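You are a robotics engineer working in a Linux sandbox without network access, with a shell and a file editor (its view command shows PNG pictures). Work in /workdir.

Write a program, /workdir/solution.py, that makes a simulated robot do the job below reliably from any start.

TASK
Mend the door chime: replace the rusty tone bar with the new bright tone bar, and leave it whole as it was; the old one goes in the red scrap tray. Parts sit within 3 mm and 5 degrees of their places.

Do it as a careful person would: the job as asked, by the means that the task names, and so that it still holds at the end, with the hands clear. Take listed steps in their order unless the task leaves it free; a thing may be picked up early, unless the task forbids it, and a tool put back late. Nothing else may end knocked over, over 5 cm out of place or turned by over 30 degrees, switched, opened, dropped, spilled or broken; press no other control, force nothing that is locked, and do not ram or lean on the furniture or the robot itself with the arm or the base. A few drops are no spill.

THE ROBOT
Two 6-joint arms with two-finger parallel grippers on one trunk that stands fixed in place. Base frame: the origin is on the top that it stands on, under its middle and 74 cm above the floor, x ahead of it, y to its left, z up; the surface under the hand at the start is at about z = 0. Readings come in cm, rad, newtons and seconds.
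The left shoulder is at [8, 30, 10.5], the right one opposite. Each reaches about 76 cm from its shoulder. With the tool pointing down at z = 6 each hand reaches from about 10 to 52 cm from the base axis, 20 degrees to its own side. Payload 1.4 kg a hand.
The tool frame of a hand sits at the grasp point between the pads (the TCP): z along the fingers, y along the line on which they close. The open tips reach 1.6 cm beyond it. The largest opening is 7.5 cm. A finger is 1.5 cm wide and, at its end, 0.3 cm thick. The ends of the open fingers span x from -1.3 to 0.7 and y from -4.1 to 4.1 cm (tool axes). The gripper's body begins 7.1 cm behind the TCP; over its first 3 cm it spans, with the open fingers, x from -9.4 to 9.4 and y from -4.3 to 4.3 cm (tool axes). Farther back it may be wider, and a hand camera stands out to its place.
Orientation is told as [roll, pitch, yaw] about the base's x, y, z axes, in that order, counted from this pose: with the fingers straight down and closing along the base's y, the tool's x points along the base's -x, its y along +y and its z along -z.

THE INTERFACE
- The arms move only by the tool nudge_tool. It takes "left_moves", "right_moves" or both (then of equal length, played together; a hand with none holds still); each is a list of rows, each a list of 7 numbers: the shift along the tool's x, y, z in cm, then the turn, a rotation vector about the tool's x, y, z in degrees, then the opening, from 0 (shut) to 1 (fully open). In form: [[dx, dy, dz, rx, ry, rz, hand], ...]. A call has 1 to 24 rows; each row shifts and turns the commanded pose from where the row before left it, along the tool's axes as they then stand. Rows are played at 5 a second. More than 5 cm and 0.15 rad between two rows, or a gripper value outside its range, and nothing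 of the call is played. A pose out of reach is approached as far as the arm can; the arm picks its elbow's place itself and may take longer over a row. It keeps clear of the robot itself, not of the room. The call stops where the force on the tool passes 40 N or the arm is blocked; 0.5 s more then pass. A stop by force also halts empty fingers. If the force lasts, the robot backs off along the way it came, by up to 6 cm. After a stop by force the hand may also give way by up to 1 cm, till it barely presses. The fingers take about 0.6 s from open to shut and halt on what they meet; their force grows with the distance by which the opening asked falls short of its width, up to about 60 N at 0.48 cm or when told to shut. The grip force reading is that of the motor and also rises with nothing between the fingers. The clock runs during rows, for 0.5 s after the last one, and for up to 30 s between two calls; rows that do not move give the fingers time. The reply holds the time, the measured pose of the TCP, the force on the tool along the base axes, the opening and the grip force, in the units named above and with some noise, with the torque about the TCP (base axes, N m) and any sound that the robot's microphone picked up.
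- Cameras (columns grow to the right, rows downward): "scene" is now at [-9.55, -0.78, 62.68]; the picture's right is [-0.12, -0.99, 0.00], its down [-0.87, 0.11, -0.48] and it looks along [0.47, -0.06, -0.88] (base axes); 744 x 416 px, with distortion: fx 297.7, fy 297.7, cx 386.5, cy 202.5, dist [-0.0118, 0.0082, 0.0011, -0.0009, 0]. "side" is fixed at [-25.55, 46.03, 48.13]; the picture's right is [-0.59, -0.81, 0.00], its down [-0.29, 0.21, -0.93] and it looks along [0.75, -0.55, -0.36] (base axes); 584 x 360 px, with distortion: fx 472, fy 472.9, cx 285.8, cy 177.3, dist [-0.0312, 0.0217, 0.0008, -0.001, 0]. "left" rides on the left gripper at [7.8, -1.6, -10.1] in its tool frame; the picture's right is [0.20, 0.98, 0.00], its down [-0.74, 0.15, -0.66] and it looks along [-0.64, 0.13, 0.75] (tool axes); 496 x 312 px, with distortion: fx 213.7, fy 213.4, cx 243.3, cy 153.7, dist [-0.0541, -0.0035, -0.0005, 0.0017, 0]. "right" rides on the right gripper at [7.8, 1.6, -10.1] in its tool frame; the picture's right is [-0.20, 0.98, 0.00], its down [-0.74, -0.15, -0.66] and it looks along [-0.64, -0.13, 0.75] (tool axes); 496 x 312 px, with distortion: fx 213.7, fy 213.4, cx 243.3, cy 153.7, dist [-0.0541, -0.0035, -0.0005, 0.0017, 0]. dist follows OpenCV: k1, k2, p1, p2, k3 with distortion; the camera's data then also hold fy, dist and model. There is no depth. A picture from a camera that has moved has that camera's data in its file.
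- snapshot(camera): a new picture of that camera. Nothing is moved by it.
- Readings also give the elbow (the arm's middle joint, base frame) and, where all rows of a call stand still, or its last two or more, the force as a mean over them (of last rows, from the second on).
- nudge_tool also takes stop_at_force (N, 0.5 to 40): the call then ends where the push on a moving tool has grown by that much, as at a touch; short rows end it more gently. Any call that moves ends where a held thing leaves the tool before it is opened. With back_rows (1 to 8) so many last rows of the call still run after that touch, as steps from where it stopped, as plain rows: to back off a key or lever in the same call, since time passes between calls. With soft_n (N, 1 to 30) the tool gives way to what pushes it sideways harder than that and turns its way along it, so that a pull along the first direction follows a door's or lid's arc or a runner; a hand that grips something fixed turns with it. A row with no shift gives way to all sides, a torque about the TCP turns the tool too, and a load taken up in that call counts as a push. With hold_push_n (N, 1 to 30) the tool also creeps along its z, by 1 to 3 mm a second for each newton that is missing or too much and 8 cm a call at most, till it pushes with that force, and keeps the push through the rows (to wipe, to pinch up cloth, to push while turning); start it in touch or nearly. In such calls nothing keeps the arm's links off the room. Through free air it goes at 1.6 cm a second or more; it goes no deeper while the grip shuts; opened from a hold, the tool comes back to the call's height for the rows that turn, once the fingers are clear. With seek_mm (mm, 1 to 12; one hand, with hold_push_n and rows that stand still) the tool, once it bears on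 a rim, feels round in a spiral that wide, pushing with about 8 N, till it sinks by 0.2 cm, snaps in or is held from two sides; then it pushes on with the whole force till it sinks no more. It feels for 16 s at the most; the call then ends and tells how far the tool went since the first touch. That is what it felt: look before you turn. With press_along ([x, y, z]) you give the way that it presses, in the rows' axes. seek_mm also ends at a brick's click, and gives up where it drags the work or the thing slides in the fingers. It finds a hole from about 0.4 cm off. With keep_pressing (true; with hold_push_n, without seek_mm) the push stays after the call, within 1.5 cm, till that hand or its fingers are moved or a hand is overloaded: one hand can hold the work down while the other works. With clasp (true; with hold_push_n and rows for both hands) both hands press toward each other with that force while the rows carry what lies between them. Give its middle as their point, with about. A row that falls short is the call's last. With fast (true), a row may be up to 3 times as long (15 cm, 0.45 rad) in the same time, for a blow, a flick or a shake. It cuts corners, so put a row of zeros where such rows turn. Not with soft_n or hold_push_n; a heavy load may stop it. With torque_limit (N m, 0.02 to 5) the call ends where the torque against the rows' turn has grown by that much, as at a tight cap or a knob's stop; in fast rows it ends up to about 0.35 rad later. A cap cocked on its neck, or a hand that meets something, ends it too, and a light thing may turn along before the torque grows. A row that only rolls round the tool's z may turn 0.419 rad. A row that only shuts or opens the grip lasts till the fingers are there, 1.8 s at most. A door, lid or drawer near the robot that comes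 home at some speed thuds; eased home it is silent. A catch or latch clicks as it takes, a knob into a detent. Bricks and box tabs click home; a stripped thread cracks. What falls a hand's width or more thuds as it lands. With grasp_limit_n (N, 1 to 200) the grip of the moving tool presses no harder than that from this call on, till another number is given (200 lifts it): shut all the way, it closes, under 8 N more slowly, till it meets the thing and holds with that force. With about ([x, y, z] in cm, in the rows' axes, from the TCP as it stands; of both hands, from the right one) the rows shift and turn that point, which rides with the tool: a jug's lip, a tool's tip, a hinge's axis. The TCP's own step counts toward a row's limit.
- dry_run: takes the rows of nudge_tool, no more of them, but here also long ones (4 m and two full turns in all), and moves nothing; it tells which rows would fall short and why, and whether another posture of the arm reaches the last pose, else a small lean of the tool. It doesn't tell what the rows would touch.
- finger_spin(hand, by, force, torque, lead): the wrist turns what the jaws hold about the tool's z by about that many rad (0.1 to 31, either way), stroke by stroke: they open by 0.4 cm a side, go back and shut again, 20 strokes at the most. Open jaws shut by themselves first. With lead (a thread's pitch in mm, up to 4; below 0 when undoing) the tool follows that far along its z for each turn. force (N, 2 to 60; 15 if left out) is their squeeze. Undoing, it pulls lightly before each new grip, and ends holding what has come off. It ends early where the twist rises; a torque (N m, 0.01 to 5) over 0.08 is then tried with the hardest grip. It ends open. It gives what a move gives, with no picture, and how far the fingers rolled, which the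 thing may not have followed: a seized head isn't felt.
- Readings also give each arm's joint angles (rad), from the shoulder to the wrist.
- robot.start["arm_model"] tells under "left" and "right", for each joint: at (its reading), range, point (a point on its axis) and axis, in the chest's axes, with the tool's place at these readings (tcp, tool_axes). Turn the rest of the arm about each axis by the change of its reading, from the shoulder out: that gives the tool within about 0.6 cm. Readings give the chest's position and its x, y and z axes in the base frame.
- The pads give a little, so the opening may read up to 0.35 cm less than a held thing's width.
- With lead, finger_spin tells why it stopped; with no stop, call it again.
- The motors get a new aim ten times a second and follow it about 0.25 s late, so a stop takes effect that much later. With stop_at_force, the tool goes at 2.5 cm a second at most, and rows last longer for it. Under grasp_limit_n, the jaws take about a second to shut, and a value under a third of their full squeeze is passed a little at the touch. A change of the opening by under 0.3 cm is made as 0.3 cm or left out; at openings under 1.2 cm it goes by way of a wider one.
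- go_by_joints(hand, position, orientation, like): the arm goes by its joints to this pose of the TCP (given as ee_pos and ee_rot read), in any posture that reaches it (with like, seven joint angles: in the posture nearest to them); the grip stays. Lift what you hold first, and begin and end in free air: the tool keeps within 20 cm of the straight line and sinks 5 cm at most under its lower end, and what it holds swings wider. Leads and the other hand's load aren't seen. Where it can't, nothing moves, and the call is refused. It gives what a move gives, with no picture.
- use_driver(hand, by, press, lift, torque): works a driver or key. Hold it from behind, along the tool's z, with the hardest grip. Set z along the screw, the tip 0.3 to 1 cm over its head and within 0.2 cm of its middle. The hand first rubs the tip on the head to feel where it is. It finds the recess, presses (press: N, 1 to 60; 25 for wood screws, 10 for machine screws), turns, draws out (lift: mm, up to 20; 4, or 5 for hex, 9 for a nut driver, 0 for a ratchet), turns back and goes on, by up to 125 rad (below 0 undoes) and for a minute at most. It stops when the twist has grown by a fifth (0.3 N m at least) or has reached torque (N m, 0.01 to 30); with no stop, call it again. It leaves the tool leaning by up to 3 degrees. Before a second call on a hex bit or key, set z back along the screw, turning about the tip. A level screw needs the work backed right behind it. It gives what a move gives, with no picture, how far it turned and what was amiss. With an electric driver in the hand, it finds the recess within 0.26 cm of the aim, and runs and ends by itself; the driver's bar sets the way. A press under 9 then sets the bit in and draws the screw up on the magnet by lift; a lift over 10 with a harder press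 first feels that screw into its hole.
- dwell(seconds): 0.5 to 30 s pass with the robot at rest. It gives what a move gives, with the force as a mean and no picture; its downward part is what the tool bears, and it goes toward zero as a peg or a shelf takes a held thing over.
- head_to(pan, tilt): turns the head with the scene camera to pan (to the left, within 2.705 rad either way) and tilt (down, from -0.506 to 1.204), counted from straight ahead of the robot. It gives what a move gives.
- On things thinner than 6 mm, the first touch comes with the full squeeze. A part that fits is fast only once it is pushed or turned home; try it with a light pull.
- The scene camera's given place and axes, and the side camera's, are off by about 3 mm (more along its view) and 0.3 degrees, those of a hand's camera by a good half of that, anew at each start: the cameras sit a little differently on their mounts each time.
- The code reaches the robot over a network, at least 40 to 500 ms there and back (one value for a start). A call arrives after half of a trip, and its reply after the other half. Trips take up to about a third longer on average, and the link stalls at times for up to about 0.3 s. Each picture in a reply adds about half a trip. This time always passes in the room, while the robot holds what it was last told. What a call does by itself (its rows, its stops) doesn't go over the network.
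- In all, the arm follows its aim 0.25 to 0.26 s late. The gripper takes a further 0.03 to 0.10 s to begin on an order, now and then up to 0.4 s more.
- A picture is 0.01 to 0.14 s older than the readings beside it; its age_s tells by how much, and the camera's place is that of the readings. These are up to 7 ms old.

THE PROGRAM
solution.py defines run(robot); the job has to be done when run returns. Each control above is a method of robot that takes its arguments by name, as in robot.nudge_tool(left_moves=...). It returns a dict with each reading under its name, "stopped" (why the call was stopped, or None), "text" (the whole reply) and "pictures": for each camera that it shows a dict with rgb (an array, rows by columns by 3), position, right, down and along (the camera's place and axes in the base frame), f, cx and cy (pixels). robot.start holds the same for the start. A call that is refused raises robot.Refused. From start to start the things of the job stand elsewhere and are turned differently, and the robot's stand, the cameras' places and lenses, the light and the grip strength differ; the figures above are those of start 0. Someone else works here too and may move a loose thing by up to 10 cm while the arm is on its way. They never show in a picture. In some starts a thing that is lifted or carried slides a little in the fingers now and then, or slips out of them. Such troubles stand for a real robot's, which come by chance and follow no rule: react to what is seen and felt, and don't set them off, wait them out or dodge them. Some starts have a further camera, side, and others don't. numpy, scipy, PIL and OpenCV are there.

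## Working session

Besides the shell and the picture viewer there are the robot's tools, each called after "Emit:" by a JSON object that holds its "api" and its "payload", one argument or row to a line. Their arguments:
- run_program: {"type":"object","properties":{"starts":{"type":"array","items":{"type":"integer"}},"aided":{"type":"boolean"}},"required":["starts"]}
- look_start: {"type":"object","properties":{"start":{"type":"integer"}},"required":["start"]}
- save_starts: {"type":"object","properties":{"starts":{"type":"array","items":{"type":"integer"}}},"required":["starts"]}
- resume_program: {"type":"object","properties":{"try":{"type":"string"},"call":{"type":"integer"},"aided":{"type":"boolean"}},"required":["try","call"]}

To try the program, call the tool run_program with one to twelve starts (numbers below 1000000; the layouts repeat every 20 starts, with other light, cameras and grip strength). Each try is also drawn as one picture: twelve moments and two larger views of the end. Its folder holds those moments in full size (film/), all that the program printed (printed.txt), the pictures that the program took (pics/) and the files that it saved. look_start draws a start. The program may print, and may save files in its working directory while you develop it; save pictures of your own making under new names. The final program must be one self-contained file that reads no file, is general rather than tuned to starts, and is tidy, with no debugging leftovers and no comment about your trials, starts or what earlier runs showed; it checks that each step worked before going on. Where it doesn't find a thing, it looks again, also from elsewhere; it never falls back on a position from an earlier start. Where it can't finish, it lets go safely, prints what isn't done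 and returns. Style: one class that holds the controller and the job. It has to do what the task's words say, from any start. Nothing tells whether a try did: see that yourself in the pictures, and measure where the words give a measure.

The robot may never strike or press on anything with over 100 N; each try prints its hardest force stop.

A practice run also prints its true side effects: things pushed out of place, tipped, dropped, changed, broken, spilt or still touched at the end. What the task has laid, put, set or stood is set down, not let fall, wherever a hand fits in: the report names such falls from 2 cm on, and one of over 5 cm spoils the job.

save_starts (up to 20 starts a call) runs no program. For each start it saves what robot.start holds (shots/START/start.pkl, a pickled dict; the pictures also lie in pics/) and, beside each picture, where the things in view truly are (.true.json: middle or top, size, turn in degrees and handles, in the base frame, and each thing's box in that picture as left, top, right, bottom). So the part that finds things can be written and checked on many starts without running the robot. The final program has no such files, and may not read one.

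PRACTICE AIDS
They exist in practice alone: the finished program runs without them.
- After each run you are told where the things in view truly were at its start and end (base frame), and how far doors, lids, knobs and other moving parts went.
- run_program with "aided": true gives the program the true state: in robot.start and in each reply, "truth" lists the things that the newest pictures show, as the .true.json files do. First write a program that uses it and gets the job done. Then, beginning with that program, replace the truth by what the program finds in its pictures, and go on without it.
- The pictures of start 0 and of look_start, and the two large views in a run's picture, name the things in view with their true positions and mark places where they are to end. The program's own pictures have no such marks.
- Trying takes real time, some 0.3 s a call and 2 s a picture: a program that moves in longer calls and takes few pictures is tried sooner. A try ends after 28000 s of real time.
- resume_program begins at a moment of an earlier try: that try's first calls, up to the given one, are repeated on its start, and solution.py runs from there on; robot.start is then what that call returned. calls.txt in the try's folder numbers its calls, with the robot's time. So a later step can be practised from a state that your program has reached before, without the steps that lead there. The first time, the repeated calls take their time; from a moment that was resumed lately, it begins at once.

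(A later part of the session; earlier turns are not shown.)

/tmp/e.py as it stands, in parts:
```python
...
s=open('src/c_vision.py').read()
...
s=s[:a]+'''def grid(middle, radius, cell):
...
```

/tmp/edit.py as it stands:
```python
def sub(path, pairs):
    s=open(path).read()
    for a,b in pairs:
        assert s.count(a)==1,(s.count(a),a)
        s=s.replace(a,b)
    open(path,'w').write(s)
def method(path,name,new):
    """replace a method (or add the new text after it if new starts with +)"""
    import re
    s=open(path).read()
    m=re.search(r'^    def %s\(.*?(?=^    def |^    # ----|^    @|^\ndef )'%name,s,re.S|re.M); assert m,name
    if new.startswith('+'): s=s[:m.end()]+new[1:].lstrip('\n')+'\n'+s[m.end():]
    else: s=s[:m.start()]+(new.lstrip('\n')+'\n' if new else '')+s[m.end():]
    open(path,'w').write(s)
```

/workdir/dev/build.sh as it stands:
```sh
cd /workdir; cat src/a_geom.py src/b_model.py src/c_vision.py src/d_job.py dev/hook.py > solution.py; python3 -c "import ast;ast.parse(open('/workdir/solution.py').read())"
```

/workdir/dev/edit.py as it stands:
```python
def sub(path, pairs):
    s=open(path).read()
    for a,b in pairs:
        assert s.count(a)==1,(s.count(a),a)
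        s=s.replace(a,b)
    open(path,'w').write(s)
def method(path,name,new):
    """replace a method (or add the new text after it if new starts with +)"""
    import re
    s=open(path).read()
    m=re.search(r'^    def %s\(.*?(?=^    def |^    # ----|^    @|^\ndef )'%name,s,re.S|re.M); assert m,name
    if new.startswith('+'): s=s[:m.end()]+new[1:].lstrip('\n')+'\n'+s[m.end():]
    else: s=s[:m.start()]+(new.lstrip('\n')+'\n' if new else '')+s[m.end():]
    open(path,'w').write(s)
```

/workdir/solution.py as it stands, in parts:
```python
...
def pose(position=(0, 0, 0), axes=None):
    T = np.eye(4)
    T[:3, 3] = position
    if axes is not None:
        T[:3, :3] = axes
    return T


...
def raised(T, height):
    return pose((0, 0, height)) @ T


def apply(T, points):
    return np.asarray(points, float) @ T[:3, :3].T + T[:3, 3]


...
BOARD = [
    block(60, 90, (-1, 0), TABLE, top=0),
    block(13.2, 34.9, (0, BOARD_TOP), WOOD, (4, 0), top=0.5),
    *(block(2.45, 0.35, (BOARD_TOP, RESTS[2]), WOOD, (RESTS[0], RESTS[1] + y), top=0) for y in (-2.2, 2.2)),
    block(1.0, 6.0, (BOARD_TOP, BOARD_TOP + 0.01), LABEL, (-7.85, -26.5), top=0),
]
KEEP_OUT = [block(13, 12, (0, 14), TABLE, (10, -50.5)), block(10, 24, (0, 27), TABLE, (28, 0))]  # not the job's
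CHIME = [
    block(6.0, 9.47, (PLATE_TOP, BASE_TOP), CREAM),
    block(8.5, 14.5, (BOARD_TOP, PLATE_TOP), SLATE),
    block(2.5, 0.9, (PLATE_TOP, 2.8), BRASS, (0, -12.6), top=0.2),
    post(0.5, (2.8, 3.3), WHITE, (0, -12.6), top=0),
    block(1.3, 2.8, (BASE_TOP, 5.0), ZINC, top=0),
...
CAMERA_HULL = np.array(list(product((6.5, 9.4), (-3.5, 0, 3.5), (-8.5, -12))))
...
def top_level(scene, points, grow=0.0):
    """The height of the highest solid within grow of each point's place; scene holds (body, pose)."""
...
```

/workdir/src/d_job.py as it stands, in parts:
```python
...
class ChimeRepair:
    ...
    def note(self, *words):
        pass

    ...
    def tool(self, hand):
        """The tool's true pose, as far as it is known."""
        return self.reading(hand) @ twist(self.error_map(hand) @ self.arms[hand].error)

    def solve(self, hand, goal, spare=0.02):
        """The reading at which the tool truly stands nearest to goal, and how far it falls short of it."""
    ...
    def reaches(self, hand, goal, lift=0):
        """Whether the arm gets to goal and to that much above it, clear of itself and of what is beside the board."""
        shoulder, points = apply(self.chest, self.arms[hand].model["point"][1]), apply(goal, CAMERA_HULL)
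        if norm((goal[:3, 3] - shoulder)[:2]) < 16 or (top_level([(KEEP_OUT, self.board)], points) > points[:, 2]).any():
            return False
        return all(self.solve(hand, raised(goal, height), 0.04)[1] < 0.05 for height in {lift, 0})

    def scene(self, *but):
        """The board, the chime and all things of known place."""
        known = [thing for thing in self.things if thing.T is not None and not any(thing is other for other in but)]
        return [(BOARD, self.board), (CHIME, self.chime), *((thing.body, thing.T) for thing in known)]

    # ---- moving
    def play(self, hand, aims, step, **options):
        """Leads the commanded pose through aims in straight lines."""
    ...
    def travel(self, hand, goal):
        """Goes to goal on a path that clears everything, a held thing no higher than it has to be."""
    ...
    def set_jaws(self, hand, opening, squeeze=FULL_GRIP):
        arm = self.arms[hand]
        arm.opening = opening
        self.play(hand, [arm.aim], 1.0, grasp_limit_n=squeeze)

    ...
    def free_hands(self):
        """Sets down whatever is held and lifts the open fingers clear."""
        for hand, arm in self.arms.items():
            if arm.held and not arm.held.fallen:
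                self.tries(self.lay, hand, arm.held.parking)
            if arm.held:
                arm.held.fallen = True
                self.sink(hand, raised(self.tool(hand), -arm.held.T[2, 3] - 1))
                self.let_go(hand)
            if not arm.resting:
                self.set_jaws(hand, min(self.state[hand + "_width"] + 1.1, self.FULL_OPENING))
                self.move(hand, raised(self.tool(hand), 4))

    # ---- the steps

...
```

```bash
cd /workdir && sed -n 272,400p runs/025_start34/log.txt | cut -c1-190
```

```text
191 235.1 DROP r tip [-3.31 -14.52 4.65] lead [0.02 0.05 0.13] F [-0.5 -0.9 -0.6] w 2.11 thing [-3.31 -14.51 5.21][-0.3 -0.2 0.7] bright bar
193 237.2 MISHAP the bright bar slipped out of the fingers
195 239.5 move r tip [-3.69 -11.38 10.28] lead [0.11 -0.03 0.25] F [-1.1 -1.3 -0.4] w 1.10 off [-0.15 0.06 -0.34]
196 240.9 move r tip [-3.59 -14.49 13.65] lead [0.01 0.05 0.25] F [0.8 -0.7 -0.7] w 7.50 off [-0.08 -0.01 -0.35]
197 240.9 look right sc 0.96 sup 150 x [0.18 0.24 0.07][-0.2 0.3 0.0] g [0.9 0.9 0.9]
197 240.9 see bright bar sc 0.73 sup 36 at [-4.02 -11.45 2.65][4.6 0.2 7.9] x [0.02 0.44 0.75][4.6 -0.2 -2.3]
197 240.9 see bright bar sc 0.80 sup 35 at [-3.68 -13.73 2.28][6.4 -1.2 8.0] x [-0.05 -1.85 0.14][-0.6 -1.7 -2.2]
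197 240.9 see bright bar sc 1.00 sup 37 at [-3.59 -14.44 2.30][5.4 -0.4 8.0] x [-0.08 -0.56 0.39][-1.3 -0.7 -2.2]
197 240.9 see bright bar sc 0.72 sup 36 at [-4.02 -11.38 2.54][7.8 -0.8 8.2] x [0.03 -1.45 -0.61][-10.4 -1.2 -2.1]
197 240.9 see bright bar sc 1.00 sup 39 at [-3.60 -14.51 2.41][5.3 0.2 8.0] x [-0.10 1.36 0.68][0.3 -0.2 -2.2]
197 240.9 see bright bar sc 0.52 sup 26 at [-5.02 -6.87 3.87][15.2 -30.0 10.6] x [-0.09 1.14 0.17][-0.1 -1.3 0.6]
197 240.9 see bright bar sc 0.79 sup 23 at [-3.43 -15.52 2.12][3.6 -1.1 7.7] x [-0.16 -0.08 0.92][3.5 -1.4 -2.4]
197 240.9 see bright bar sc 1.00 sup 39 at [-3.60 -14.51 2.40][5.4 0.2 8.0] x [-0.14 0.95 0.55][-0.8 -0.2 -2.2]
197 240.9 see bright bar sc 0.80 sup 24 at [-3.19 -17.46 2.17][2.5 -0.2 7.6] x [-0.26 -0.04 0.22][3.0 -0.5 -2.5]
197 240.9 see bright bar sc 1.00 sup 37 at [-3.59 -14.44 2.30][5.4 -0.4 8.0] x [-0.12 -0.98 0.28][-1.4 -0.7 -2.2]
197 240.9 see bright bar sc 0.77 sup 23 at [-3.19 -17.58 2.25][3.6 1.0 7.8] x [-0.28 1.85 0.29][4.2 0.7 -2.4]
197 240.9 see bright bar sc 0.72 sup 37 at [-4.02 -11.41 2.60][6.1 -0.7 8.0] x [-0.01 0.07 0.34][-0.8 -1.1 -2.2]
197 240.9 see bright bar sc 0.68 sup 25 at [-4.60 -6.82 2.65][-5.0 0.2 6.4] x [-0.27 1.61 0.15][-5.0 0.5 1.2]
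197 240.9 see bright bar sc 0.54 sup 26 at [-5.07 -7.16 3.68][7.5 -30.6 13.1] x [-0.70 1.34 -0.01][-8.0 -1.2 6.0]
197 240.9 see bright bar sc 0.68 sup 35 at [-4.00 -11.67 2.73][9.9 -0.9 8.4] x [-0.11 -1.28 -0.43][-8.3 -1.9 3.0]
197 240.9 see bright bar sc 0.51 sup 25 at [-5.03 -6.81 4.01][19.6 -31.7 9.6] x [-0.73 -0.32 -0.01][1.3 -3.3 4.7]
197 240.9 see bright bar sc 0.92 sup 31 at [-3.60 -13.81 1.78][-3.0 -2.6 6.8] x [0.10 -1.44 -0.36][-9.9 -2.5 1.5]
197 240.9 see bright bar sc 0.55 sup 27 at [-4.61 -3.99 4.81][18.1 -26.8 -0.5] x [0.01 0.41 0.25][0.5 3.1 -5.1]
197 240.9 see bright bar sc 0.74 sup 17 at [-2.92 -19.22 1.87][1.7 -1.1 7.5] x [0.11 -0.29 0.67][1.6 -1.1 2.4]
197 240.9 see bright bar sc 0.83 sup 23 at [-3.18 -17.69 2.22][5.8 1.5 8.0] x [0.00 1.25 -0.10][1.3 1.1 2.9]
197 240.9 see bright bar sc 0.67 sup 12 at [-2.69 -21.74 2.27][-3.9 -1.3 6.5] x [0.12 -0.83 0.47][1.7 -1.0 1.4]
197 240.9 see bright bar sc 0.95 sup 37 at [-3.55 -14.81 3.11][3.7 -23.4 6.9] x [-0.11 2.14 0.72][2.6 3.0 2.5]
197 240.9 see bright bar sc 0.70 sup 7 at [-2.50 -22.90 2.04][-0.3 -0.1 7.1] x [0.21 0.01 0.04][-0.3 -0.0 1.9]
197 240.9 see bright bar sc 0.96 sup 38 at [-3.53 -14.63 2.64][7.4 -18.5 7.0] x [-0.06 0.34 0.42][0.1 2.8 2.1]
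198 245.3 move r tip [-3.67 -14.57 5.37] lead [-0.07 -0.04 -0.28] F [-0.3 1.0 0.5] w 3.81 off [-0.08 -0.07 0.11]
199 245.3 look right sc 0.99 sup 82 x [0.06 0.00 0.07][0.0 0.2 0.1] g [1.0 1.0 1.0]
199 245.3 see bright bar sc 1.00 sup 63 at [-3.59 -14.49 2.20][6.1 0.2 8.1] x [0.01 0.02 -0.20][0.7 -0.0 0.1]
200 247.0 move r tip [-3.65 -14.55 3.12] lead [0.03 0.06 -0.30] F [-0.5 0.0 0.5] w 3.81 off [-0.07 -0.08 0.16]
201 247.0 look right sc 0.99 sup 63 x [0.02 -0.05 0.07][0.0 -0.0 0.1] g [0.8 0.8 0.8]
201 247.0 see bright bar sc 0.99 sup 73 at [-3.59 -14.47 2.15][6.2 0.2 8.1] x [0.00 0.01 -0.05][0.1 -0.0 -0.0]
202 248.1 settled r tip [-3.67 -14.51 2.98] lead [0.12 0.11 -0.36] F [-0.9 -0.9 3.4] w 3.30 off [-0.08 -0.05 0.07]
203 249.0 sink r tip [-3.64 -14.51 2.96] lead [0.16 0.14 -0.95] F [-0.4 -0.8 5.4] w 3.30 off [-0.06 -0.06 1.11]
204 250.0 sink r tip [-3.63 -14.48 2.95] lead [0.18 0.15 -1.54] F [-2.8 -0.6 11.0] w 3.26 off [-0.04 -0.03 1.10]
205 251.2 MISHAP the fingers did not get down beside the bright bar
207 253.7 move r tip [-4.10 -14.54 6.58] lead [0.13 0.02 0.30] F [-1.3 0.1 -0.2] w 4.38 off [-0.16 -0.01 -0.42]
208 255.2 move r tip [-3.49 -16.32 4.92] lead [0.15 -0.07 -0.20] F [1.2 -0.1 0.2] w 3.79 off [-0.19 0.09 0.13]
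209 255.2 look right sc 0.99 sup 72 x [0.03 -0.01 0.05][0.0 0.1 0.1] g [0.9 0.9 0.9]
209 255.2 see bright bar sc 1.00 sup 67 at [-3.58 -14.55 2.20][6.3 0.1 8.2] x [-0.01 -0.07 0.04][0.1 -0.1 0.0]
210 257.0 move r tip [-3.64 -14.68 3.10] lead [0.04 0.14 -0.26] F [0.7 -0.4 -0.1] w 3.79 off [-0.07 -0.16 0.14]
211 257.0 look right sc 0.99 sup 64 x [0.00 -0.00 0.07][-0.1 -0.0 -0.1] g [0.9 0.8 0.9]
211 257.0 see bright bar sc 0.99 sup 77 at [-3.58 -14.38 2.14][6.2 0.1 8.2] x [0.03 0.16 -0.05][-0.1 -0.1 0.0]
215 260.8 settled r tip [-3.67 -14.48 2.99] lead [0.44 0.81 -0.39] F [-2.0 -2.5 2.9] w 3.28 off [-0.08 -0.11 0.09]
216 261.8 sink r tip [-3.68 -14.46 2.96] lead [0.49 0.87 -0.98] F [-1.2 -2.5 5.5] w 3.28 off [-0.08 -0.09 1.13]
217 262.8 sink r tip [-3.66 -14.45 2.94] lead [0.53 0.93 -1.56] F [-2.3 -1.8 8.9] w 3.26 off [-0.06 -0.08 1.10]
218 263.9 MISHAP the fingers did not get down beside the bright bar
220 266.4 move r tip [-4.22 -14.51 6.56] lead [0.16 0.04 0.33] F [-0.5 -0.1 -1.3] w 4.38 off [-0.21 -0.04 -0.44]
221 268.7 move r tip [-3.74 -14.41 5.37] lead [0.06 0.01 -0.16] F [0.0 0.1 0.4] w 3.78 off [-0.17 -0.00 0.04]
222 268.7 look right sc 1.00 sup 106 x [-0.10 -0.02 -0.04][0.3 -0.3 0.1] g [0.8 0.8 0.8]
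222 268.7 see bright bar sc 0.98 sup 66 at [-3.62 -14.31 2.12][6.4 -0.1 8.0] x [-0.04 0.08 -0.02][0.2 -0.2 -0.2]
223 270.6 move r tip [-3.77 -14.41 3.33] lead [0.08 0.05 -0.20] F [1.6 -0.2 0.4] w 3.78 off [-0.16 -0.07 0.10]
224 270.6 look right sc 0.96 sup 91 x [-0.01 -0.06 -0.00][0.2 -0.1 0.1] g [0.7 0.7 0.7]
224 270.6 see bright bar sc 0.94 sup 75 at [-3.65 -14.30 2.10][6.5 -0.3 7.9] x [-0.02 0.02 -0.02][0.1 -0.1 -0.1]
225 272.2 settled r tip [-3.78 -14.30 3.11] lead [0.20 0.04 0.01] F [-0.4 0.3 0.0] w 3.28 off [-0.13 0.01 -0.10]
226 273.1 sink r tip [-3.56 -14.38 2.75] lead [0.07 0.10 -0.23] F [0.7 -0.4 0.1] w 3.28 off [0.10 -0.07 0.60]
227 273.9 sink r tip [-3.54 -14.24 2.68] lead [-0.00 0.02 -0.64] F [1.0 -2.1 5.3] w 3.26 off [0.11 0.07 0.53]
228 274.6 sink r tip [-3.53 -14.22 2.66] lead [-0.08 -0.04 -1.03] F [-0.1 -2.5 9.4] w 3.26 off [0.11 0.07 0.50]
229 275.7 MISHAP the fingers did not get down beside the bright bar
231 278.4 move r tip [-4.27 -14.21 6.32] lead [0.18 -0.05 0.29] F [-1.5 1.3 -0.2] w 4.37 off [-0.26 0.02 -0.43]
232 280.6 move r tip [-3.32 -16.29 4.89] lead [-0.04 -0.01 -0.23] F [-0.3 -0.7 1.6] w 3.78 off [0.04 -0.05 0.16]
233 280.6 look right sc 0.98 sup 67 x [0.03 0.04 0.08][-0.0 0.1 -0.1] g [0.9 0.9 0.9]
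233 280.6 see bright bar sc 1.00 sup 68 at [-3.57 -14.43 2.17][6.3 -0.4 8.2] x [0.06 -0.14 0.08][-0.2 -0.1 0.3]
234 282.4 move r tip [-3.36 -16.29 2.86] lead [0.01 -0.09 -0.30] F [-0.4 -0.4 0.6] w 3.78 off [-0.09 0.07 0.15]
235 282.4 look right sc 1.00 sup 47 x [0.02 -0.02 0.04][-0.0 0.0 -0.1] g [0.8 0.8 0.9]
235 282.4 see bright bar sc 0.99 sup 71 at [-3.58 -14.45 2.17][6.3 -0.4 8.2] x [-0.01 -0.02 -0.00][-0.0 -0.0 -0.0]
237 284.1 settled r tip [-3.33 -16.35 2.57] lead [0.18 -0.09 0.03] F [-0.9 -0.2 0.3] w 3.26 off [-0.04 0.04 -0.14]
238 285.1 sink r tip [-3.16 -16.35 2.17] lead [0.05 -0.12 -0.18] F [-0.2 0.5 0.5] w 3.26 off [0.13 0.04 0.53]
239 285.9 sink r tip [-3.25 -16.39 1.78] lead [0.05 -0.11 -0.22] F [0.4 -0.4 -0.3] w 3.26 off [0.04 -0.00 0.13]
240 286.6 sink r tip [-3.27 -16.27 1.64] lead [0.05 -0.21 -0.23] F [1.4 -0.2 0.1] w 3.26 off [0.02 0.11 -0.00]
241 287.6 gripped r tip [-3.22 -16.38 1.60] lead [0.01 -0.11 -0.19] F [0.0 0.4 1.9] w 2.11 
242 287.6 look right sc 1.00 sup 34 x [0.02 -0.05 0.04][-0.0 -0.0 0.0] g [0.8 0.8 0.9]
242 287.6 see bright bar sc 0.98 sup 45 at [-3.58 -14.53 2.14][6.4 -0.4 8.1] x [-0.02 -0.08 -0.03][0.1 0.0 -0.1]
243 289.2 DROP r tip [-3.55 -14.99 4.35] lead [0.20 0.04 0.30] F [-1.1 -1.0 -1.2] w 2.11 thing [-3.82 -13.13 4.83][5.8 -0.2 7.8] bright bar
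245 291.3 MISHAP the bright bar slipped out of the fingers
247 293.6 move r tip [-3.63 -11.89 9.66] lead [0.04 -0.04 0.44] F [-0.2 -0.3 -0.9] w 1.10 off [-0.07 0.04 -0.53]
248 295.0 move r tip [-3.82 -13.09 13.75] lead [0.03 0.04 0.18] F [-0.7 0.9 -0.6] w 7.50 off [-0.06 -0.03 -0.25]
249 295.0 look right sc 0.95 sup 143 x [0.13 0.07 0.04][-0.1 0.2 0.1] g [1.0 0.9 0.9]
249 295.0 see bright bar sc 0.91 sup 24 at [-3.97 -12.60 2.44][2.6 -0.7 7.3] x [-0.05 -0.35 0.54][2.5 -1.0 -2.8]
249 295.0 see bright bar sc 0.79 sup 35 at [-3.98 -12.56 2.47][5.9 -1.4 7.7] x [-0.05 -0.30 0.33][-1.0 -1.8 -2.5]
249 295.0 see bright bar sc 0.97 sup 35 at [-3.89 -13.26 2.48][5.5 -0.4 7.6] x [-0.09 0.99 0.58][-1.3 -0.8 -2.6]
249 295.0 see bright bar sc 0.69 sup 34 at [-4.30 -10.21 2.73][7.6 -1.5 7.8] x [0.05 0.10 -0.42][-10.7 -1.8 -2.6]
249 295.0 see bright bar sc 0.72 sup 20 at [-3.47 -16.37 2.12][6.9 0.1 7.8] x [-0.22 -0.15 0.39][1.9 -0.5 -2.3]
249 295.0 see bright bar sc 0.44 sup 23 at [-4.54 -9.26 4.47][15.4 -24.9 5.7] x [-0.06 -0.96 0.78][2.0 4.1 -3.4]
249 295.0 see bright bar sc 0.00 sup 0 at [-3.32 -15.77 1.20][-0.0 0.0 10.1] x [0.00 0.00 0.00][0.0 0.0 0.0]
249 295.0 see bright bar sc 0.97 sup 35 at [-3.90 -13.30 2.55][5.4 0.0 7.7] x [-0.14 2.53 0.70][-0.8 -0.3 -2.5]
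249 295.0 see bright bar sc 0.73 sup 19 at [-3.30 -17.85 2.22][2.3 -0.1 7.2] x [-0.35 -0.06 0.26][2.7 -0.5 -2.9]
249 295.0 see bright bar sc 0.97 sup 37 at [-3.88 -13.22 2.42][5.8 -2.5 7.6] x [-0.10 0.62 0.45][-1.1 0.3 -2.6]
249 295.0 see bright bar sc 0.64 sup 13 at [-3.04 -19.86 2.14][1.0 -0.1 7.2] x [-0.45 -0.08 0.18][1.5 -0.5 -3.0]
249 295.0 see bright bar sc 0.77 sup 34 at [-3.99 -12.55 2.57][7.7 -0.9 7.9] x [-0.10 -0.71 0.43][0.8 -1.4 -2.3]
249 295.0 see bright bar sc 0.69 sup 34 at [-4.31 -10.25 2.86][5.1 0.0 7.6] x [-0.23 -1.52 0.36][5.1 -0.2 2.5]
249 295.0 see bright bar sc 0.72 sup 35 at [-4.24 -10.40 3.22][4.4 -22.7 6.7] x [-0.25 -1.62 -0.24][-8.7 7.5 -0.0]
249 295.0 see bright bar sc 0.69 sup 34 at [-4.30 -10.21 2.76][6.5 -1.6 7.7] x [-0.22 0.55 0.29][-4.4 -2.2 2.4]
249 295.0 see bright bar sc 0.44 sup 22 at [-5.21 -5.79 3.84][10.3 -30.4 10.4] x [-0.66 1.07 0.01][-6.0 -0.9 3.8]
249 295.0 see bright bar sc 0.97 sup 37 at [-3.88 -13.19 2.38][5.8 -3.3 7.5] x [-0.06 -0.47 0.30][-1.3 -0.3 2.3]
249 295.0 see bright bar sc 0.67 sup 33 at [-4.79 -3.14 5.21][12.4 -24.6 -3.0] x [0.08 1.64 0.97][-3.7 6.4 -8.5]
249 295.0 see bright bar sc 0.59 sup 13 at [-17.08 -7.20 3.64][-2.3 6.1 -95.5] x [0.20 0.79 -0.65][-5.3 2.4 -5.7]
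249 295.0 see bright bar sc 0.75 sup 15 at [-16.89 -7.63 4.24][-0.4 1.4 -88.9] x [0.63 0.97 -0.05][-1.1 0.5 1.0]
249 295.0 see bright bar sc 0.48 sup 16 at [-17.78 -6.84 3.71][3.0 -1.3 -87.3] x [-0.16 2.07 -0.59][2.8 0.9 2.5]
249 295.0 see bright bar sc 0.43 sup 21 at [-15.42 -7.82 4.53][-1.0 3.3 -87.6] x [0.82 0.45 0.24][-2.7 1.5 2.2]
249 295.0 see bright bar sc 0.33 sup 13 at [-19.93 -5.98 4.45][0.6 0.8 -88.6] x [-1.03 1.93 0.16][-0.1 0.7 1.2]
249 295.0 see bright bar sc 0.56 sup 28 at [-15.20 -8.70 5.87][1.8 5.7 -88.0] x [1.71 -1.34 1.58][-2.5 4.8 1.8]
250 299.5 move r tip [-4.14 -11.34 5.25] lead [-0.05 0.03 0.03] F [0.1 -0.2 0.5] w 3.81 off [-0.01 -0.14 -0.18]
251 299.5 look right sc 0.96 sup 93 x [0.04 -0.02 0.02][-0.0 0.1 -0.1] g [1.0 0.9 1.0]
251 299.5 see bright bar sc 0.98 sup 58 at [-3.87 -13.10 2.28][6.4 -3.0 7.7] x [0.02 0.09 -0.11][0.6 0.3 0.2]
252 301.2 move r tip [-4.15 -11.17 3.26] lead [0.03 0.05 -0.10] F [0.9 -0.3 0.7] w 3.81 off [-0.04 -0.07 0.02]
253 301.2 look right sc 0.99 sup 95 x [0.01 -0.04 0.02][-0.0 -0.0 -0.1] g [0.7 0.7 0.8]
253 301.2 see bright bar sc 0.97 sup 68 at [-3.87 -13.07 2.25][6.5 -2.9 7.7] x [0.00 0.03 -0.03][0.2 0.1 0.0]
253 301.2 settled r tip [-4.19 -11.17 3.29] lead [0.03 0.05 -0.10] F [0.9 -0.3 0.7] w 3.81 off [-0.08 -0.09 0.06]
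254 302.4 sink r tip [-4.07 -11.12 2.77] lead [-0.01 0.06 -0.20] F [0.1 0.3 0.3] w 3.30 off [0.04 -0.05 0.61]
255 303.2 sink r tip [-4.17 -11.09 2.28] lead [0.07 0.08 -0.20] F [0.0 0.5 -1.5] w 3.30 off [-0.05 -0.02 0.12]
256 304.0 sink r tip [-4.15 -11.07 2.27] lead [0.08 0.07 -0.34] F [-0.2 -0.1 1.9] w 3.30 off [-0.03 -0.00 0.11]
257 304.7 sink r tip [-4.14 -11.07 2.26] lead [0.09 0.07 -0.48] F [-0.7 0.0 5.4] w 3.30 off [-0.02 -0.00 0.10]
258 305.5 sink r tip [-4.14 -11.07 2.25] lead [0.11 0.07 -0.62] F [-1.0 0.3 5.7] w 3.30 off [-0.02 0.00 0.09]
259 306.3 sink r tip [-4.14 -11.07 2.25] lead [0.12 0.07 -0.77] F [-0.5 0.4 6.4] w 3.30 off [-0.02 -0.00 0.09]
260 307.0 sink r tip [-4.14 -11.06 2.25] lead [0.14 0.06 -0.92] F [-0.3 -1.3 7.4] w 3.31 off [-0.02 0.01 0.09]
261 307.8 sink r tip [-4.08 -11.15 2.27] lead [0.10 0.14 -1.09] F [-0.5 0.2 8.5] w 3.31 off [0.03 -0.08 0.11]
263 309.7 gripped r tip [-4.28 -11.07 2.24] lead [0.18 0.06 -0.32] F [-0.5 -1.4 3.7] w 2.11 
264 309.7 look right sc 0.99 sup 59 x [0.02 -0.08 0.02][-0.1 0.0 -0.0] g [0.8 0.8 0.8]
264 309.7 see bright bar sc 0.95 sup 47 at [-4.05 -13.10 2.23][6.6 -2.9 8.2] x [-0.19 -0.00 -0.02][0.1 0.0 0.5]
265 313.4 move r tip [-3.97 1.95 5.69] lead [0.08 0.09 -0.08] F [0.1 0.2 -0.9] w 2.11 thing [-3.97 -0.09 5.87][0.2 0.1 0.2] off [0.02 -0.10 0.02]
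266 313.4 look right sc 1.00 sup 120 x [0.19 0.03 -0.04][-0.1 0.1 -0.1] g [0.9 0.9 0.9]
266 313.4 see bright bar sc 0.88 sup 44 at [-3.89 0.14 5.80][0.9 -0.0 0.3] x [0.05 -0.00 -0.08][0.5 0.1 0.3]
267 314.4 settled r tip [-4.05 2.07 5.18] lead [0.10 0.01 0.01] F [1.2 0.7 -0.8] w 2.11 thing [-4.01 0.03 5.31][0.1 -0.1 0.5] off [-0.03 0.02 -0.04]
268 314.4 look right sc 0.99 sup 117 x [0.07 0.03 -0.01][-0.1 0.0 -0.0] g [0.9 0.9 0.9]
268 314.4 see bright bar sc 0.97 sup 48 at [-4.02 0.10 5.34][0.1 -0.2 0.3] x [0.05 -0.01 -0.06][0.4 0.2 0.3]
```

```bash
cd /workdir && for f in runs/*/log.txt; do awk -v f=$f '/DROP/{d=$1} /slipped/{ if (d=="" || $1-d>3) print f, prev; if (d=="" || $1-d>3) print "    ", $0} /^ *[0-9]+ +[0-9.]+ (move|settled|sink|gripped|pull|push)/{prev=$0}' $f; done | cut -c1-220; grep -l "left the tool" runs/*/log.txt
```

```text
runs/010_start26/log.txt  98 100.3 move r tip [-4.29 -0.07 4.92] lead [0.28 0.11 0.41] F [-0.2 -0.3 -1.7] w 2.11 thing [-4.28 -0.12 5.23][-0.3 0.4 -0.0] off [-0.28 -0.12 -0.42]
      99 102.2 MISHAP the rusty bar slipped out of the fingers
runs/011_start28/log.txt 106 115.6 move l tip [-4.12 0.16 4.87] lead [0.05 -0.11 0.28] F [-2.1 3.4 -1.0] w 2.11 thing [-4.11 0.12 5.37][0.2 0.3 0.2] off [-0.04 0.11 -0.28]
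     107 118.4 MISHAP the rusty bar slipped out of the fingers
runs/012_start20/log.txt 429 421.4 gripped r tip [-17.64 8.78 6.56] lead [-0.01 -0.17 -0.31] F [-0.6 0.2 1.0] w 3.54 
     431 426.2 MISHAP the cover slipped out of the fingers
runs/012_start26/log.txt  93  96.9 move r tip [-4.19 -0.11 5.02] lead [0.14 0.04 0.31] F [-0.6 0.1 -1.2] w 2.11 thing [-4.19 -0.05 5.33][-0.3 0.5 -0.1] off [-0.15 -0.04 -0.32]
      94  99.7 MISHAP the rusty bar slipped out of the fingers
runs/012_start26/log.txt 131 144.1 gripped r tip [-2.60 -25.52 1.68] lead [-0.08 0.09 -0.16] F [0.6 -0.7 1.4] w 2.11 
     133 146.1 MISHAP the bright bar slipped out of the fingers
runs/012_start26/log.txt 178 191.7 gripped r tip [-0.03 5.45 2.80] lead [0.07 -0.03 -0.20] F [-0.1 0.6 1.8] w 1.40 
     180 195.0 MISHAP the keeper slipped out of the fingers
runs/012_start27/log.txt 114 116.8 gripped r tip [-2.55 -25.43 1.72] lead [-0.17 -0.24 -0.23] F [-0.4 0.1 1.0] w 2.11 
     116 118.9 MISHAP the bright bar slipped out of the fingers
runs/019_start26/log.txt  93 131.2 move l tip [-3.60 55.49 12.35] lead [0.06 0.11 0.03] F [-0.4 -0.5 -0.9] w 0.00 off [-0.10 -0.14 -0.04]
      94 133.3 MISHAP the keeper slipped out of the fingers
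runs/023_start20/log.txt  17  24.6 move r tip [-0.03 -0.04 7.42] lead [0.09 -0.00 0.38] F [-0.4 0.2 -2.4] w 3.56 thing [-0.09 -0.04 3.00][-0.3 0.6 -0.1] off [-0.09 -0.01 -0.40]
      18  25.8 MISHAP the cover slipped out of the fingers
runs/023_start20/log.txt 218 276.6 gripped r tip [-3.28 15.98 3.73] lead [-0.07 -0.10 -0.19] F [1.0 -1.6 0.8] w 2.08 
     220 278.6 MISHAP the rusty bar slipped out of the fingers
runs/023_start20/log.txt 255 317.1 gripped r tip [-2.60 -25.63 1.62] lead [0.05 -0.05 -0.09] F [0.0 -0.5 -0.1] w 2.11 
     257 319.4 MISHAP the bright bar slipped out of the fingers
runs/010_start26/log.txt
runs/011_start28/log.txt
runs/012_start20/log.txt
runs/012_start26/log.txt
runs/012_start27/log.txt
runs/019_start26/log.txt
runs/023_start20/log.txt
```

```bash
cd /workdir && for f in runs/*/printed.txt; do echo "$f: $(tr '\n' ' ' < $f | cut -c1-150)"; done | tail -52
```

```text
runs/005_start0/printed.txt: 
runs/006_start0/printed.txt:  196.3 [ 35.83 -17.06   6.92] [-3.3 -9.6 92.7] [-2.2, -0.4, 12.8] 1.48 None [] push 197.2 [ 35.83 -17.07   6.91] [-3.3 -9.6 92.6] [-1.9, 0.0, 15.0] 1.
runs/007_start0/printed.txt:  190.3 [ 35.84 -17.09   7.01] [-2.2 -9.1 92.6] [-1.0, -0.2, 0.5] 1.48 None [] seek 207.6 [ 35.75 -16.88   6.97] [ -5.1 -10.   92. ] [-1.9, -0.9, 8.3] 
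runs/008_start0/printed.txt:  [ 35.72 -16.71   6.89] [-1.6 -8.1 92.8] [-0.1, -0.3, -0.8] 1.48  [': pop'] push [ 35.77 -16.66   6.92] [-1.7 -8.1 92.8] [0.9, 0.3, 0.2] 1.48   push [
runs/009_start20/printed.txt: The fingers missed the keeper. The fingers missed the keeper. The fingers missed the keeper. The fingers missed the keeper. The fingers missed the kee
runs/009_start26/printed.txt: The fingers missed the keeper. The fingers missed the keeper. The fingers missed the keeper. The fingers missed the keeper. The fingers missed the kee
runs/009_start28/printed.txt: The fingers missed the keeper. The fingers missed the keeper. The fingers missed the keeper. The fingers missed the keeper. The fingers missed the kee
runs/009_start32/printed.txt: The fingers missed the keeper. The fingers missed the keeper. The fingers missed the keeper. The fingers missed the keeper. The fingers missed the kee
runs/010_start20/printed.txt: The rusty bar is not where it was set down. The rusty bar is nowhere to be seen. The rusty bar is not where it was set down. The rusty bar is nowhere 
runs/010_start26/printed.txt: The rusty bar slipped out of the fingers. The rusty bar is not where it was set down. The right hand was stopped. The rusty bar is no longer in its pl
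runs/010_start28/printed.txt: The rusty bar is not where it was set down. The rusty bar is nowhere to be seen. The rusty bar is nowhere to be seen. The rusty bar is nowhere to be s
runs/010_start32/printed.txt: The rusty bar is not where it was set down. No hand can take the rusty bar to its place. The fingers did not get down beside the rusty bar. The rusty 
runs/011_start20/printed.txt: The keeper is no longer in its place. The cover is not home. The chime is mended. 
runs/011_start26/printed.txt: The keeper is no longer in its place. The cover is not home. The cover is not home. The cover is not home. The cover is not home. The chime is mended.
runs/011_start28/printed.txt: The rusty bar slipped out of the fingers. The rusty bar is no longer in its place. The rusty bar is no longer in its place. The rusty bar is no longer
runs/011_start32/printed.txt: The cover is not home. The cover is not home. The chime is mended. 
runs/012_start20/printed.txt: The cover does not go on. The fingers did not get down beside the cover. The fingers did not get down beside the cover. The cover slipped out of the f
runs/012_start22/printed.txt: The chime is mended. 
runs/012_start26/printed.txt: The rusty bar slipped out of the fingers. The bright bar slipped out of the fingers. The keeper slipped out of the fingers. The keeper is nowhere to b
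runs/012_start27/printed.txt: The bright bar slipped out of the fingers. The chime is mended. 
runs/012_start28/printed.txt: The chime is mended. 
runs/012_start32/printed.txt: The keeper is not where it was set down. The keeper is not where it was set down. The keeper is nowhere to be seen. The keeper is nowhere to be seen. 
runs/013_start32/printed.txt: CRASH )     ~~~~~~~~~~^^^^^^^^^^^^^^^^^^^^^^^^^^^^^   File "solution.py", line 1043, in grasp     self.draw_off(hand, thing)     ~~~~~~~~~~~~~^^^^^^^^
runs/014_start32/printed.txt: left hand would fall short: row 12, 13, 14, 15, 16, 17, 18, 19 (row 12: the arm would meet the other arm; short by 1.0 cm and 0.0 rad; another posture
runs/015_start32/printed.txt: CRASH ^^^^^^^^^^^^^^^^^^^^^^^^^^^^^^^^^^^^^^^^^^   File "solution.py", line 663, in move     self.check_way(hand)     ~~~~~~~~~~~~~~^^^^^^   File "sol
runs/016_start22/printed.txt: CRASH    self.play(hand, [pose(aim[:3, 3] + by, turn.as_matrix() @ aim[:3, :3])], step)     ~~~~~~~~~^^^^^^^^^^^^^^^^^^^^^^^^^^^^^^^^^^^^^^^^^^^^^^^^^
runs/017_start22/printed.txt: 
runs/018_start26/printed.txt: The right hand met something on its way. The chime is mended. 
runs/018_start28/printed.txt: The keeper slipped out of the fingers. The keeper slipped out of the fingers. The keeper slipped out of the fingers. The fingers did not get down besi
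runs/019_start26/printed.txt: The keeper slipped out of the fingers. The keeper slipped out of the fingers. The right hand was stopped. The right hand was stopped. The right hand w
runs/019_start28/printed.txt: The keeper slipped out of the fingers. The keeper slipped out of the fingers. The right hand was stopped. The right hand was stopped. The right hand w
runs/020_start26/printed.txt: The keeper slipped out of the fingers. The keeper slipped out of the fingers. The chime is mended. 
runs/020_start28/printed.txt: The right hand was stopped. The keeper slipped out of the fingers. The right hand was stopped. The right hand was stopped. The right hand was stopped.
runs/021_start21/printed.txt: The right hand was stopped. The chime is mended. 
runs/021_start23/printed.txt: The chime is mended. 
runs/021_start27/printed.txt: The keeper is no longer in its place. The chime is mended. 
runs/021_start31/printed.txt: The chime is mended. 
runs/021_start34/printed.txt: The chime is mended. 
runs/021_start40/printed.txt: The chime is mended. 
runs/021_start48/printed.txt: The chime is mended. 
runs/021_start52/printed.txt: The chime is mended. 
runs/022_start20/printed.txt: The chime is mended. 
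runs/022_start26/printed.txt: The right hand met something on its way. The chime is mended. 
runs/022_start28/printed.txt: The chime is mended. 
runs/023_start20/printed.txt: The cover slipped out of the fingers. The cover slipped out of the fingers. The rusty bar slipped out of the fingers. The fingers did not get down bes
runs/023_start27/printed.txt: The cover slipped out of the fingers. The rusty bar slipped out of the fingers. The rusty bar slipped out of the fingers. The rusty bar slipped out of
runs/023_start28/printed.txt: The cover slipped out of the fingers. The rusty bar slipped out of the fingers. The rusty bar is nowhere to be seen. The fingers missed the rusty bar.
runs/024_start21/printed.txt: The right hand was stopped. The rusty bar slipped out of the fingers. The rusty bar is no longer in its place. The fingers missed the rusty bar. The f
runs/024_start28/printed.txt: The cover slipped out of the fingers. The fingers missed the keeper. The rusty bar slipped out of the fingers. The rusty bar slipped out of the finger
runs/024_start34/printed.txt: The bright bar slipped out of the fingers. The bright bar slipped out of the fingers. The bright bar slipped out of the fingers. The fingers did not g
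runs/025_start21/printed.txt: The rusty bar slipped out of the fingers. The rusty bar slipped out of the fingers. The bright bar slipped out of the fingers. The bright bar slipped 
runs/025_start34/printed.txt: The rusty bar slipped out of the fingers. The rusty bar slipped out of the fingers. The rusty bar slipped out of the fingers. The bright bar slipped o
```

```bash
cd /workdir && python3 - <<'E'
import sys; sys.path.insert(0,'dev')
from edit import sub
sub('src/d_job.py',[
("""        known = [thing for thing in self.things if thing.T is not None and not any(thing is other for other in but)]
        return [(BOARD, self.board), (CHIME, self.chime), *((thing.body, thing.T) for thing in known)]
""","""        things = [(thing.body, thing.T) for thing in self.things if not any(thing is other for other in but)]
        return [(body, T) for body, T in [(BOARD, self.board), (CHIME, self.chime), *things] if T is not None]
"""),
("""        shoulder, points = apply(self.chest, self.arms[hand].model["point"][1]), apply(goal, CAMERA_HULL)
        if norm((goal[:3, 3] - shoulder)[:2]) < 16 or (top_level([(KEEP_OUT, self.board)], points) > points[:, 2]).any():
""","""        shoulder, hull = apply(self.chest, self.arms[hand].model["point"][1]), apply(goal, CAMERA_HULL)
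        if norm((goal[:3, 3] - shoulder)[:2]) < 16 or (top_level([(KEEP_OUT, self.board)], hull) > hull[:, 2]).any():
"""),
("""                self.move(hand, raised(self.tool(hand), 4))

    # ---- the steps""","""                self.move(hand, raised(self.tool(hand), np.clip(14 - self.tool(hand)[2, 3], 0, 4)))

    # ---- the steps"""),
])
E
cat > dev/exp_slot.py <<'E'
class Slot(Dev):
    def move(s,hand,*goals,step=1.0):
        arm=s.arms[hand]; t=arm.held
        if not hasattr(s,'rng'): s.rng=np.random.default_rng(SALT+int(abs(sum(s.robot.start['left_ee_pos'])*1000))); s.done=set()
        if t and len(goals)>2 and t.name.endswith('bar') and t.name not in s.done and not t.fallen:
            s.done.add(t.name)
            y=s.rng.uniform(0.8,4)*(1 if t is s.rusty else -1); x=-4+s.rng.uniform(0.1,0.7)
            g=s.chime@pose((x,y,5.8))@inv(t.in_hand)
            s.travel(hand,g)
            s.note('DROP',hand,t.name); arm.opening=t.width+1.2
            s.play(hand,[s.solve(hand,pose((0,np.sign(t is s.rusty)*2-1,0))@g)[0]],step)
            s.set_jaws(hand,0)
            raise RuntimeError('drop failed')
        super().move(hand,*goals,step=step)
Dev=Slot; SALT=0
E
sh dev/build.sh; cat dev/exp_slot.py >> solution.py
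```

```text
(no output)
```

Emit:
{"api": "run_program", "payload": {
  "starts": [21,34,23]
}}

```text
start 21: the program ran to its end; ended at 106 s after 91 calls; force stops 0; side effects: dc rusty is still touched; picture: runs/026_start21/film.png
truly, at the start (base frame, cm): bright tone bar middle [31.9, -38.5, 2.2], turned -90.0 degrees; chime cover middle [34.4, -13.0, 4.8], turned -90.0 degrees; red scrap tray top [32.4, 13.0, 1.5], turned -90.0 degrees; chime test plate middle [34.4, -13.0, 3.1], turned -90.0 degrees; chime repair board middle [38.4, -13.0, 1.0], turned -90.0 degrees; red scrap tray middle [32.4, 13.0, 2.7], turned -90.0 degrees; door chime leaflet middle [62.9, -10.8, 13.3], turned -92.0 degrees; orange crew t-shirt middle [44.1, -61.1, 4.6], its own corners (two of the hem, then the upper outer ends) [[48.4, -51.3, 0.2], [46.5, -54.5, 0.2], [40.1, -51.5, 3.1], [41.5, -51.6, 0.4]], the middle of its top edge [42.0, -67.0, 7.9], 12% lying open
truly, at the end (base frame, cm): brass tone bar middle [38.4, -13.0, 3.8], turned -90.0 degrees; bright tone bar middle [31.9, -38.5, 2.2], turned -90.0 degrees; rubber keeper middle [38.4, -9.0, 4.7], turned -90.0 degrees; rubber keeper middle [38.4, -17.0, 4.7], turned -90.0 degrees; rubber keeper middle [34.5, -4.9, 3.4], turned -90.0 degrees; rubber keeper middle [27.9, -29.5, 2.0], turned -90.0 degrees; chime cover middle [16.4, -6.2, 2.8], turned -90.0 degrees; rusty tone bar middle [30.7, -12.3, 5.9], turned -90.0 degrees; red scrap tray top [32.4, 13.0, 1.5], turned -90.0 degrees; chime test plate middle [34.4, -13.0, 3.1], turned -90.0 degrees; chime repair board middle [38.4, -13.0, 1.0], turned -90.0 degrees; red scrap tray middle [32.4, 13.0, 2.7], turned -90.0 degrees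; door chime leaflet middle [62.9, -10.8, 13.3], turned -92.0 degrees
CRASH  in move
    s.play(hand,[s.solve(hand,pose((0,np.sign(t is s.rusty)*2-1,0))@g)[0]],step)
                                      ~~~~~~~^^^^^^^^^^^^^^
numpy._core._exceptions._UFuncNoLoopError: ufunc 'sign' did not contain a loop with signature matching types <class 'numpy.dtypes.BoolDType'> -> None

start 34: the program ran to its end; ended at 159 s after 124 calls; force stops 0; side effects: dc rusty is still touched; picture: runs/026_start34/film.png
truly, at the start (base frame, cm): bright tone bar middle [36.9, -33.5, 2.2], turned -90.0 degrees; chime cover middle [39.4, -8.0, 4.8], turned -90.0 degrees; red scrap tray top [37.4, 18.0, 1.5], turned -90.0 degrees; red scrap tray middle [37.4, 18.0, 2.7], turned -90.0 degrees; chime test plate middle [39.4, -8.0, 3.1], turned -90.0 degrees; chime repair board middle [43.4, -8.0, 1.0], turned -90.0 degrees; orange crew t-shirt middle [49.1, -56.1, 4.6], its own corners (two of the hem, then the upper outer ends) [[53.4, -46.3, 0.2], [51.5, -49.5, 0.2], [45.1, -46.5, 3.1], [46.5, -46.6, 0.4]], the middle of its top edge [47.0, -62.0, 7.9], 12% lying open; door chime leaflet middle [67.3, -8.0, 13.3], turned -90.0 degrees
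truly, at the end (base frame, cm): brass tone bar middle [43.4, -8.0, 3.8], turned -90.0 degrees; bright tone bar middle [36.9, -33.5, 2.2], turned -90.0 degrees; rubber keeper middle [43.4, -4.0, 4.7], turned -90.0 degrees; rubber keeper middle [43.4, -12.0, 4.7], turned -90.0 degrees; rubber keeper middle [39.4, 0.2, 3.4], turned -90.0 degrees; rubber keeper middle [32.9, -24.5, 2.0], turned -90.0 degrees; chime cover middle [21.6, -6.2, 2.8], turned -90.0 degrees; rusty tone bar middle [35.6, -5.3, 5.4], turned -90.0 degrees; red scrap tray top [37.4, 18.0, 1.5], turned -90.0 degrees; chime test plate middle [39.4, -8.0, 3.1], turned -90.0 degrees; chime repair board middle [43.4, -8.0, 1.0], turned -90.0 degrees; red scrap tray middle [37.4, 18.0, 2.7], turned -90.0 degrees; orange crew t-shirt middle [49.1, -56.1, 4.6], its own corners (two of the hem, then the upper outer ends) [[53.4, -46.3, 0.2], [51.5, -49.5, 0.2], [45.1, -46.5, 3.1], [46.5, -46.6, 0.4]], the middle of its top edge [47.0, -62.0, 7.9], 12% lying open; door chime leaflet middle [67.3, -8.0, 13.3], turned -90.0 degrees
CRASH  in move
    s.play(hand,[s.solve(hand,pose((0,np.sign(t is s.rusty)*2-1,0))@g)[0]],step)
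                                      ~~~~~~~^^^^^^^^^^^^^^
numpy._core._exceptions._UFuncNoLoopError: ufunc 'sign' did not contain a loop with signature matching types <class 'numpy.dtypes.BoolDType'> -> None

start 23: the program ran to its end; ended at 185 s after 127 calls; force stops 0; side effects: dc rusty is still touched; picture: runs/026_start23/film.png
truly, at the start (base frame, cm): bright tone bar middle [36.9, -38.5, 2.2], turned -90.0 degrees; chime cover middle [39.4, -13.0, 4.8], turned -90.0 degrees; red scrap tray top [37.4, 13.0, 1.5], turned -90.0 degrees; chime test plate middle [39.4, -13.0, 3.1], turned -90.0 degrees; red scrap tray middle [37.4, 13.0, 2.7], turned -90.0 degrees; chime repair board middle [43.4, -13.0, 1.0], turned -90.0 degrees; door chime leaflet middle [68.6, -12.3, 13.3], turned -90.0 degrees; orange crew t-shirt middle [49.1, -61.1, 4.6], its own corners (two of the hem, then the upper outer ends) [[53.4, -51.3, 0.2], [51.5, -54.5, 0.2], [45.1, -51.5, 3.1], [46.5, -51.6, 0.4]], the middle of its top edge [47.0, -67.0, 7.9], 12% lying open
truly, at the end (base frame, cm): brass tone bar middle [43.4, -13.0, 3.8], turned -90.0 degrees; bright tone bar middle [36.9, -38.5, 2.2], turned -90.0 degrees; rubber keeper middle [43.4, -9.0, 4.7], turned -90.0 degrees; rubber keeper middle [43.4, -17.0, 4.7], turned -90.0 degrees; rubber keeper middle [39.4, -4.9, 3.4], turned -92.0 degrees; rubber keeper middle [32.9, -29.5, 2.0], turned -89.0 degrees; chime cover middle [21.6, -6.1, 2.8], turned -90.0 degrees; rusty tone bar middle [36.0, -11.7, 6.0], turned -90.0 degrees; red scrap tray top [37.4, 13.0, 1.5], turned -90.0 degrees; chime test plate middle [39.4, -13.0, 3.1], turned -90.0 degrees; chime repair board middle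 [43.4, -13.0, 1.0], turned -90.0 degrees; red scrap tray middle [37.4, 13.0, 2.7], turned -90.0 degrees; door chime leaflet middle [68.6, -12.3, 13.3], turned -90.0 degrees
CRASH  in move
    s.play(hand,[s.solve(hand,pose((0,np.sign(t is s.rusty)*2-1,0))@g)[0]],step)
                                      ~~~~~~~^^^^^^^^^^^^^^
numpy._core._exceptions._UFuncNoLoopError: ufunc 'sign' did not contain a loop with signature matching types <class 'numpy.dtypes.BoolDType'> -> None
```

```bash
cd /workdir && sed -i 's/np.sign(t is s.rusty)\*2-1/0.5 if t is s.rusty else -0.5/' dev/exp_slot.py && sh dev/build.sh && cat dev/exp_slot.py >> solution.py && tail -8 solution.py
```

```text
            g=s.chime@pose((x,y,5.8))@inv(t.in_hand)
            s.travel(hand,g)
            s.note('DROP',hand,t.name); arm.opening=t.width+1.2
            s.play(hand,[s.solve(hand,pose((0,0.5 if t is s.rusty else -0.5,0))@g)[0]],step)
            s.set_jaws(hand,0)
            raise RuntimeError('drop failed')
        super().move(hand,*goals,step=step)
Dev=Slot; SALT=0
```

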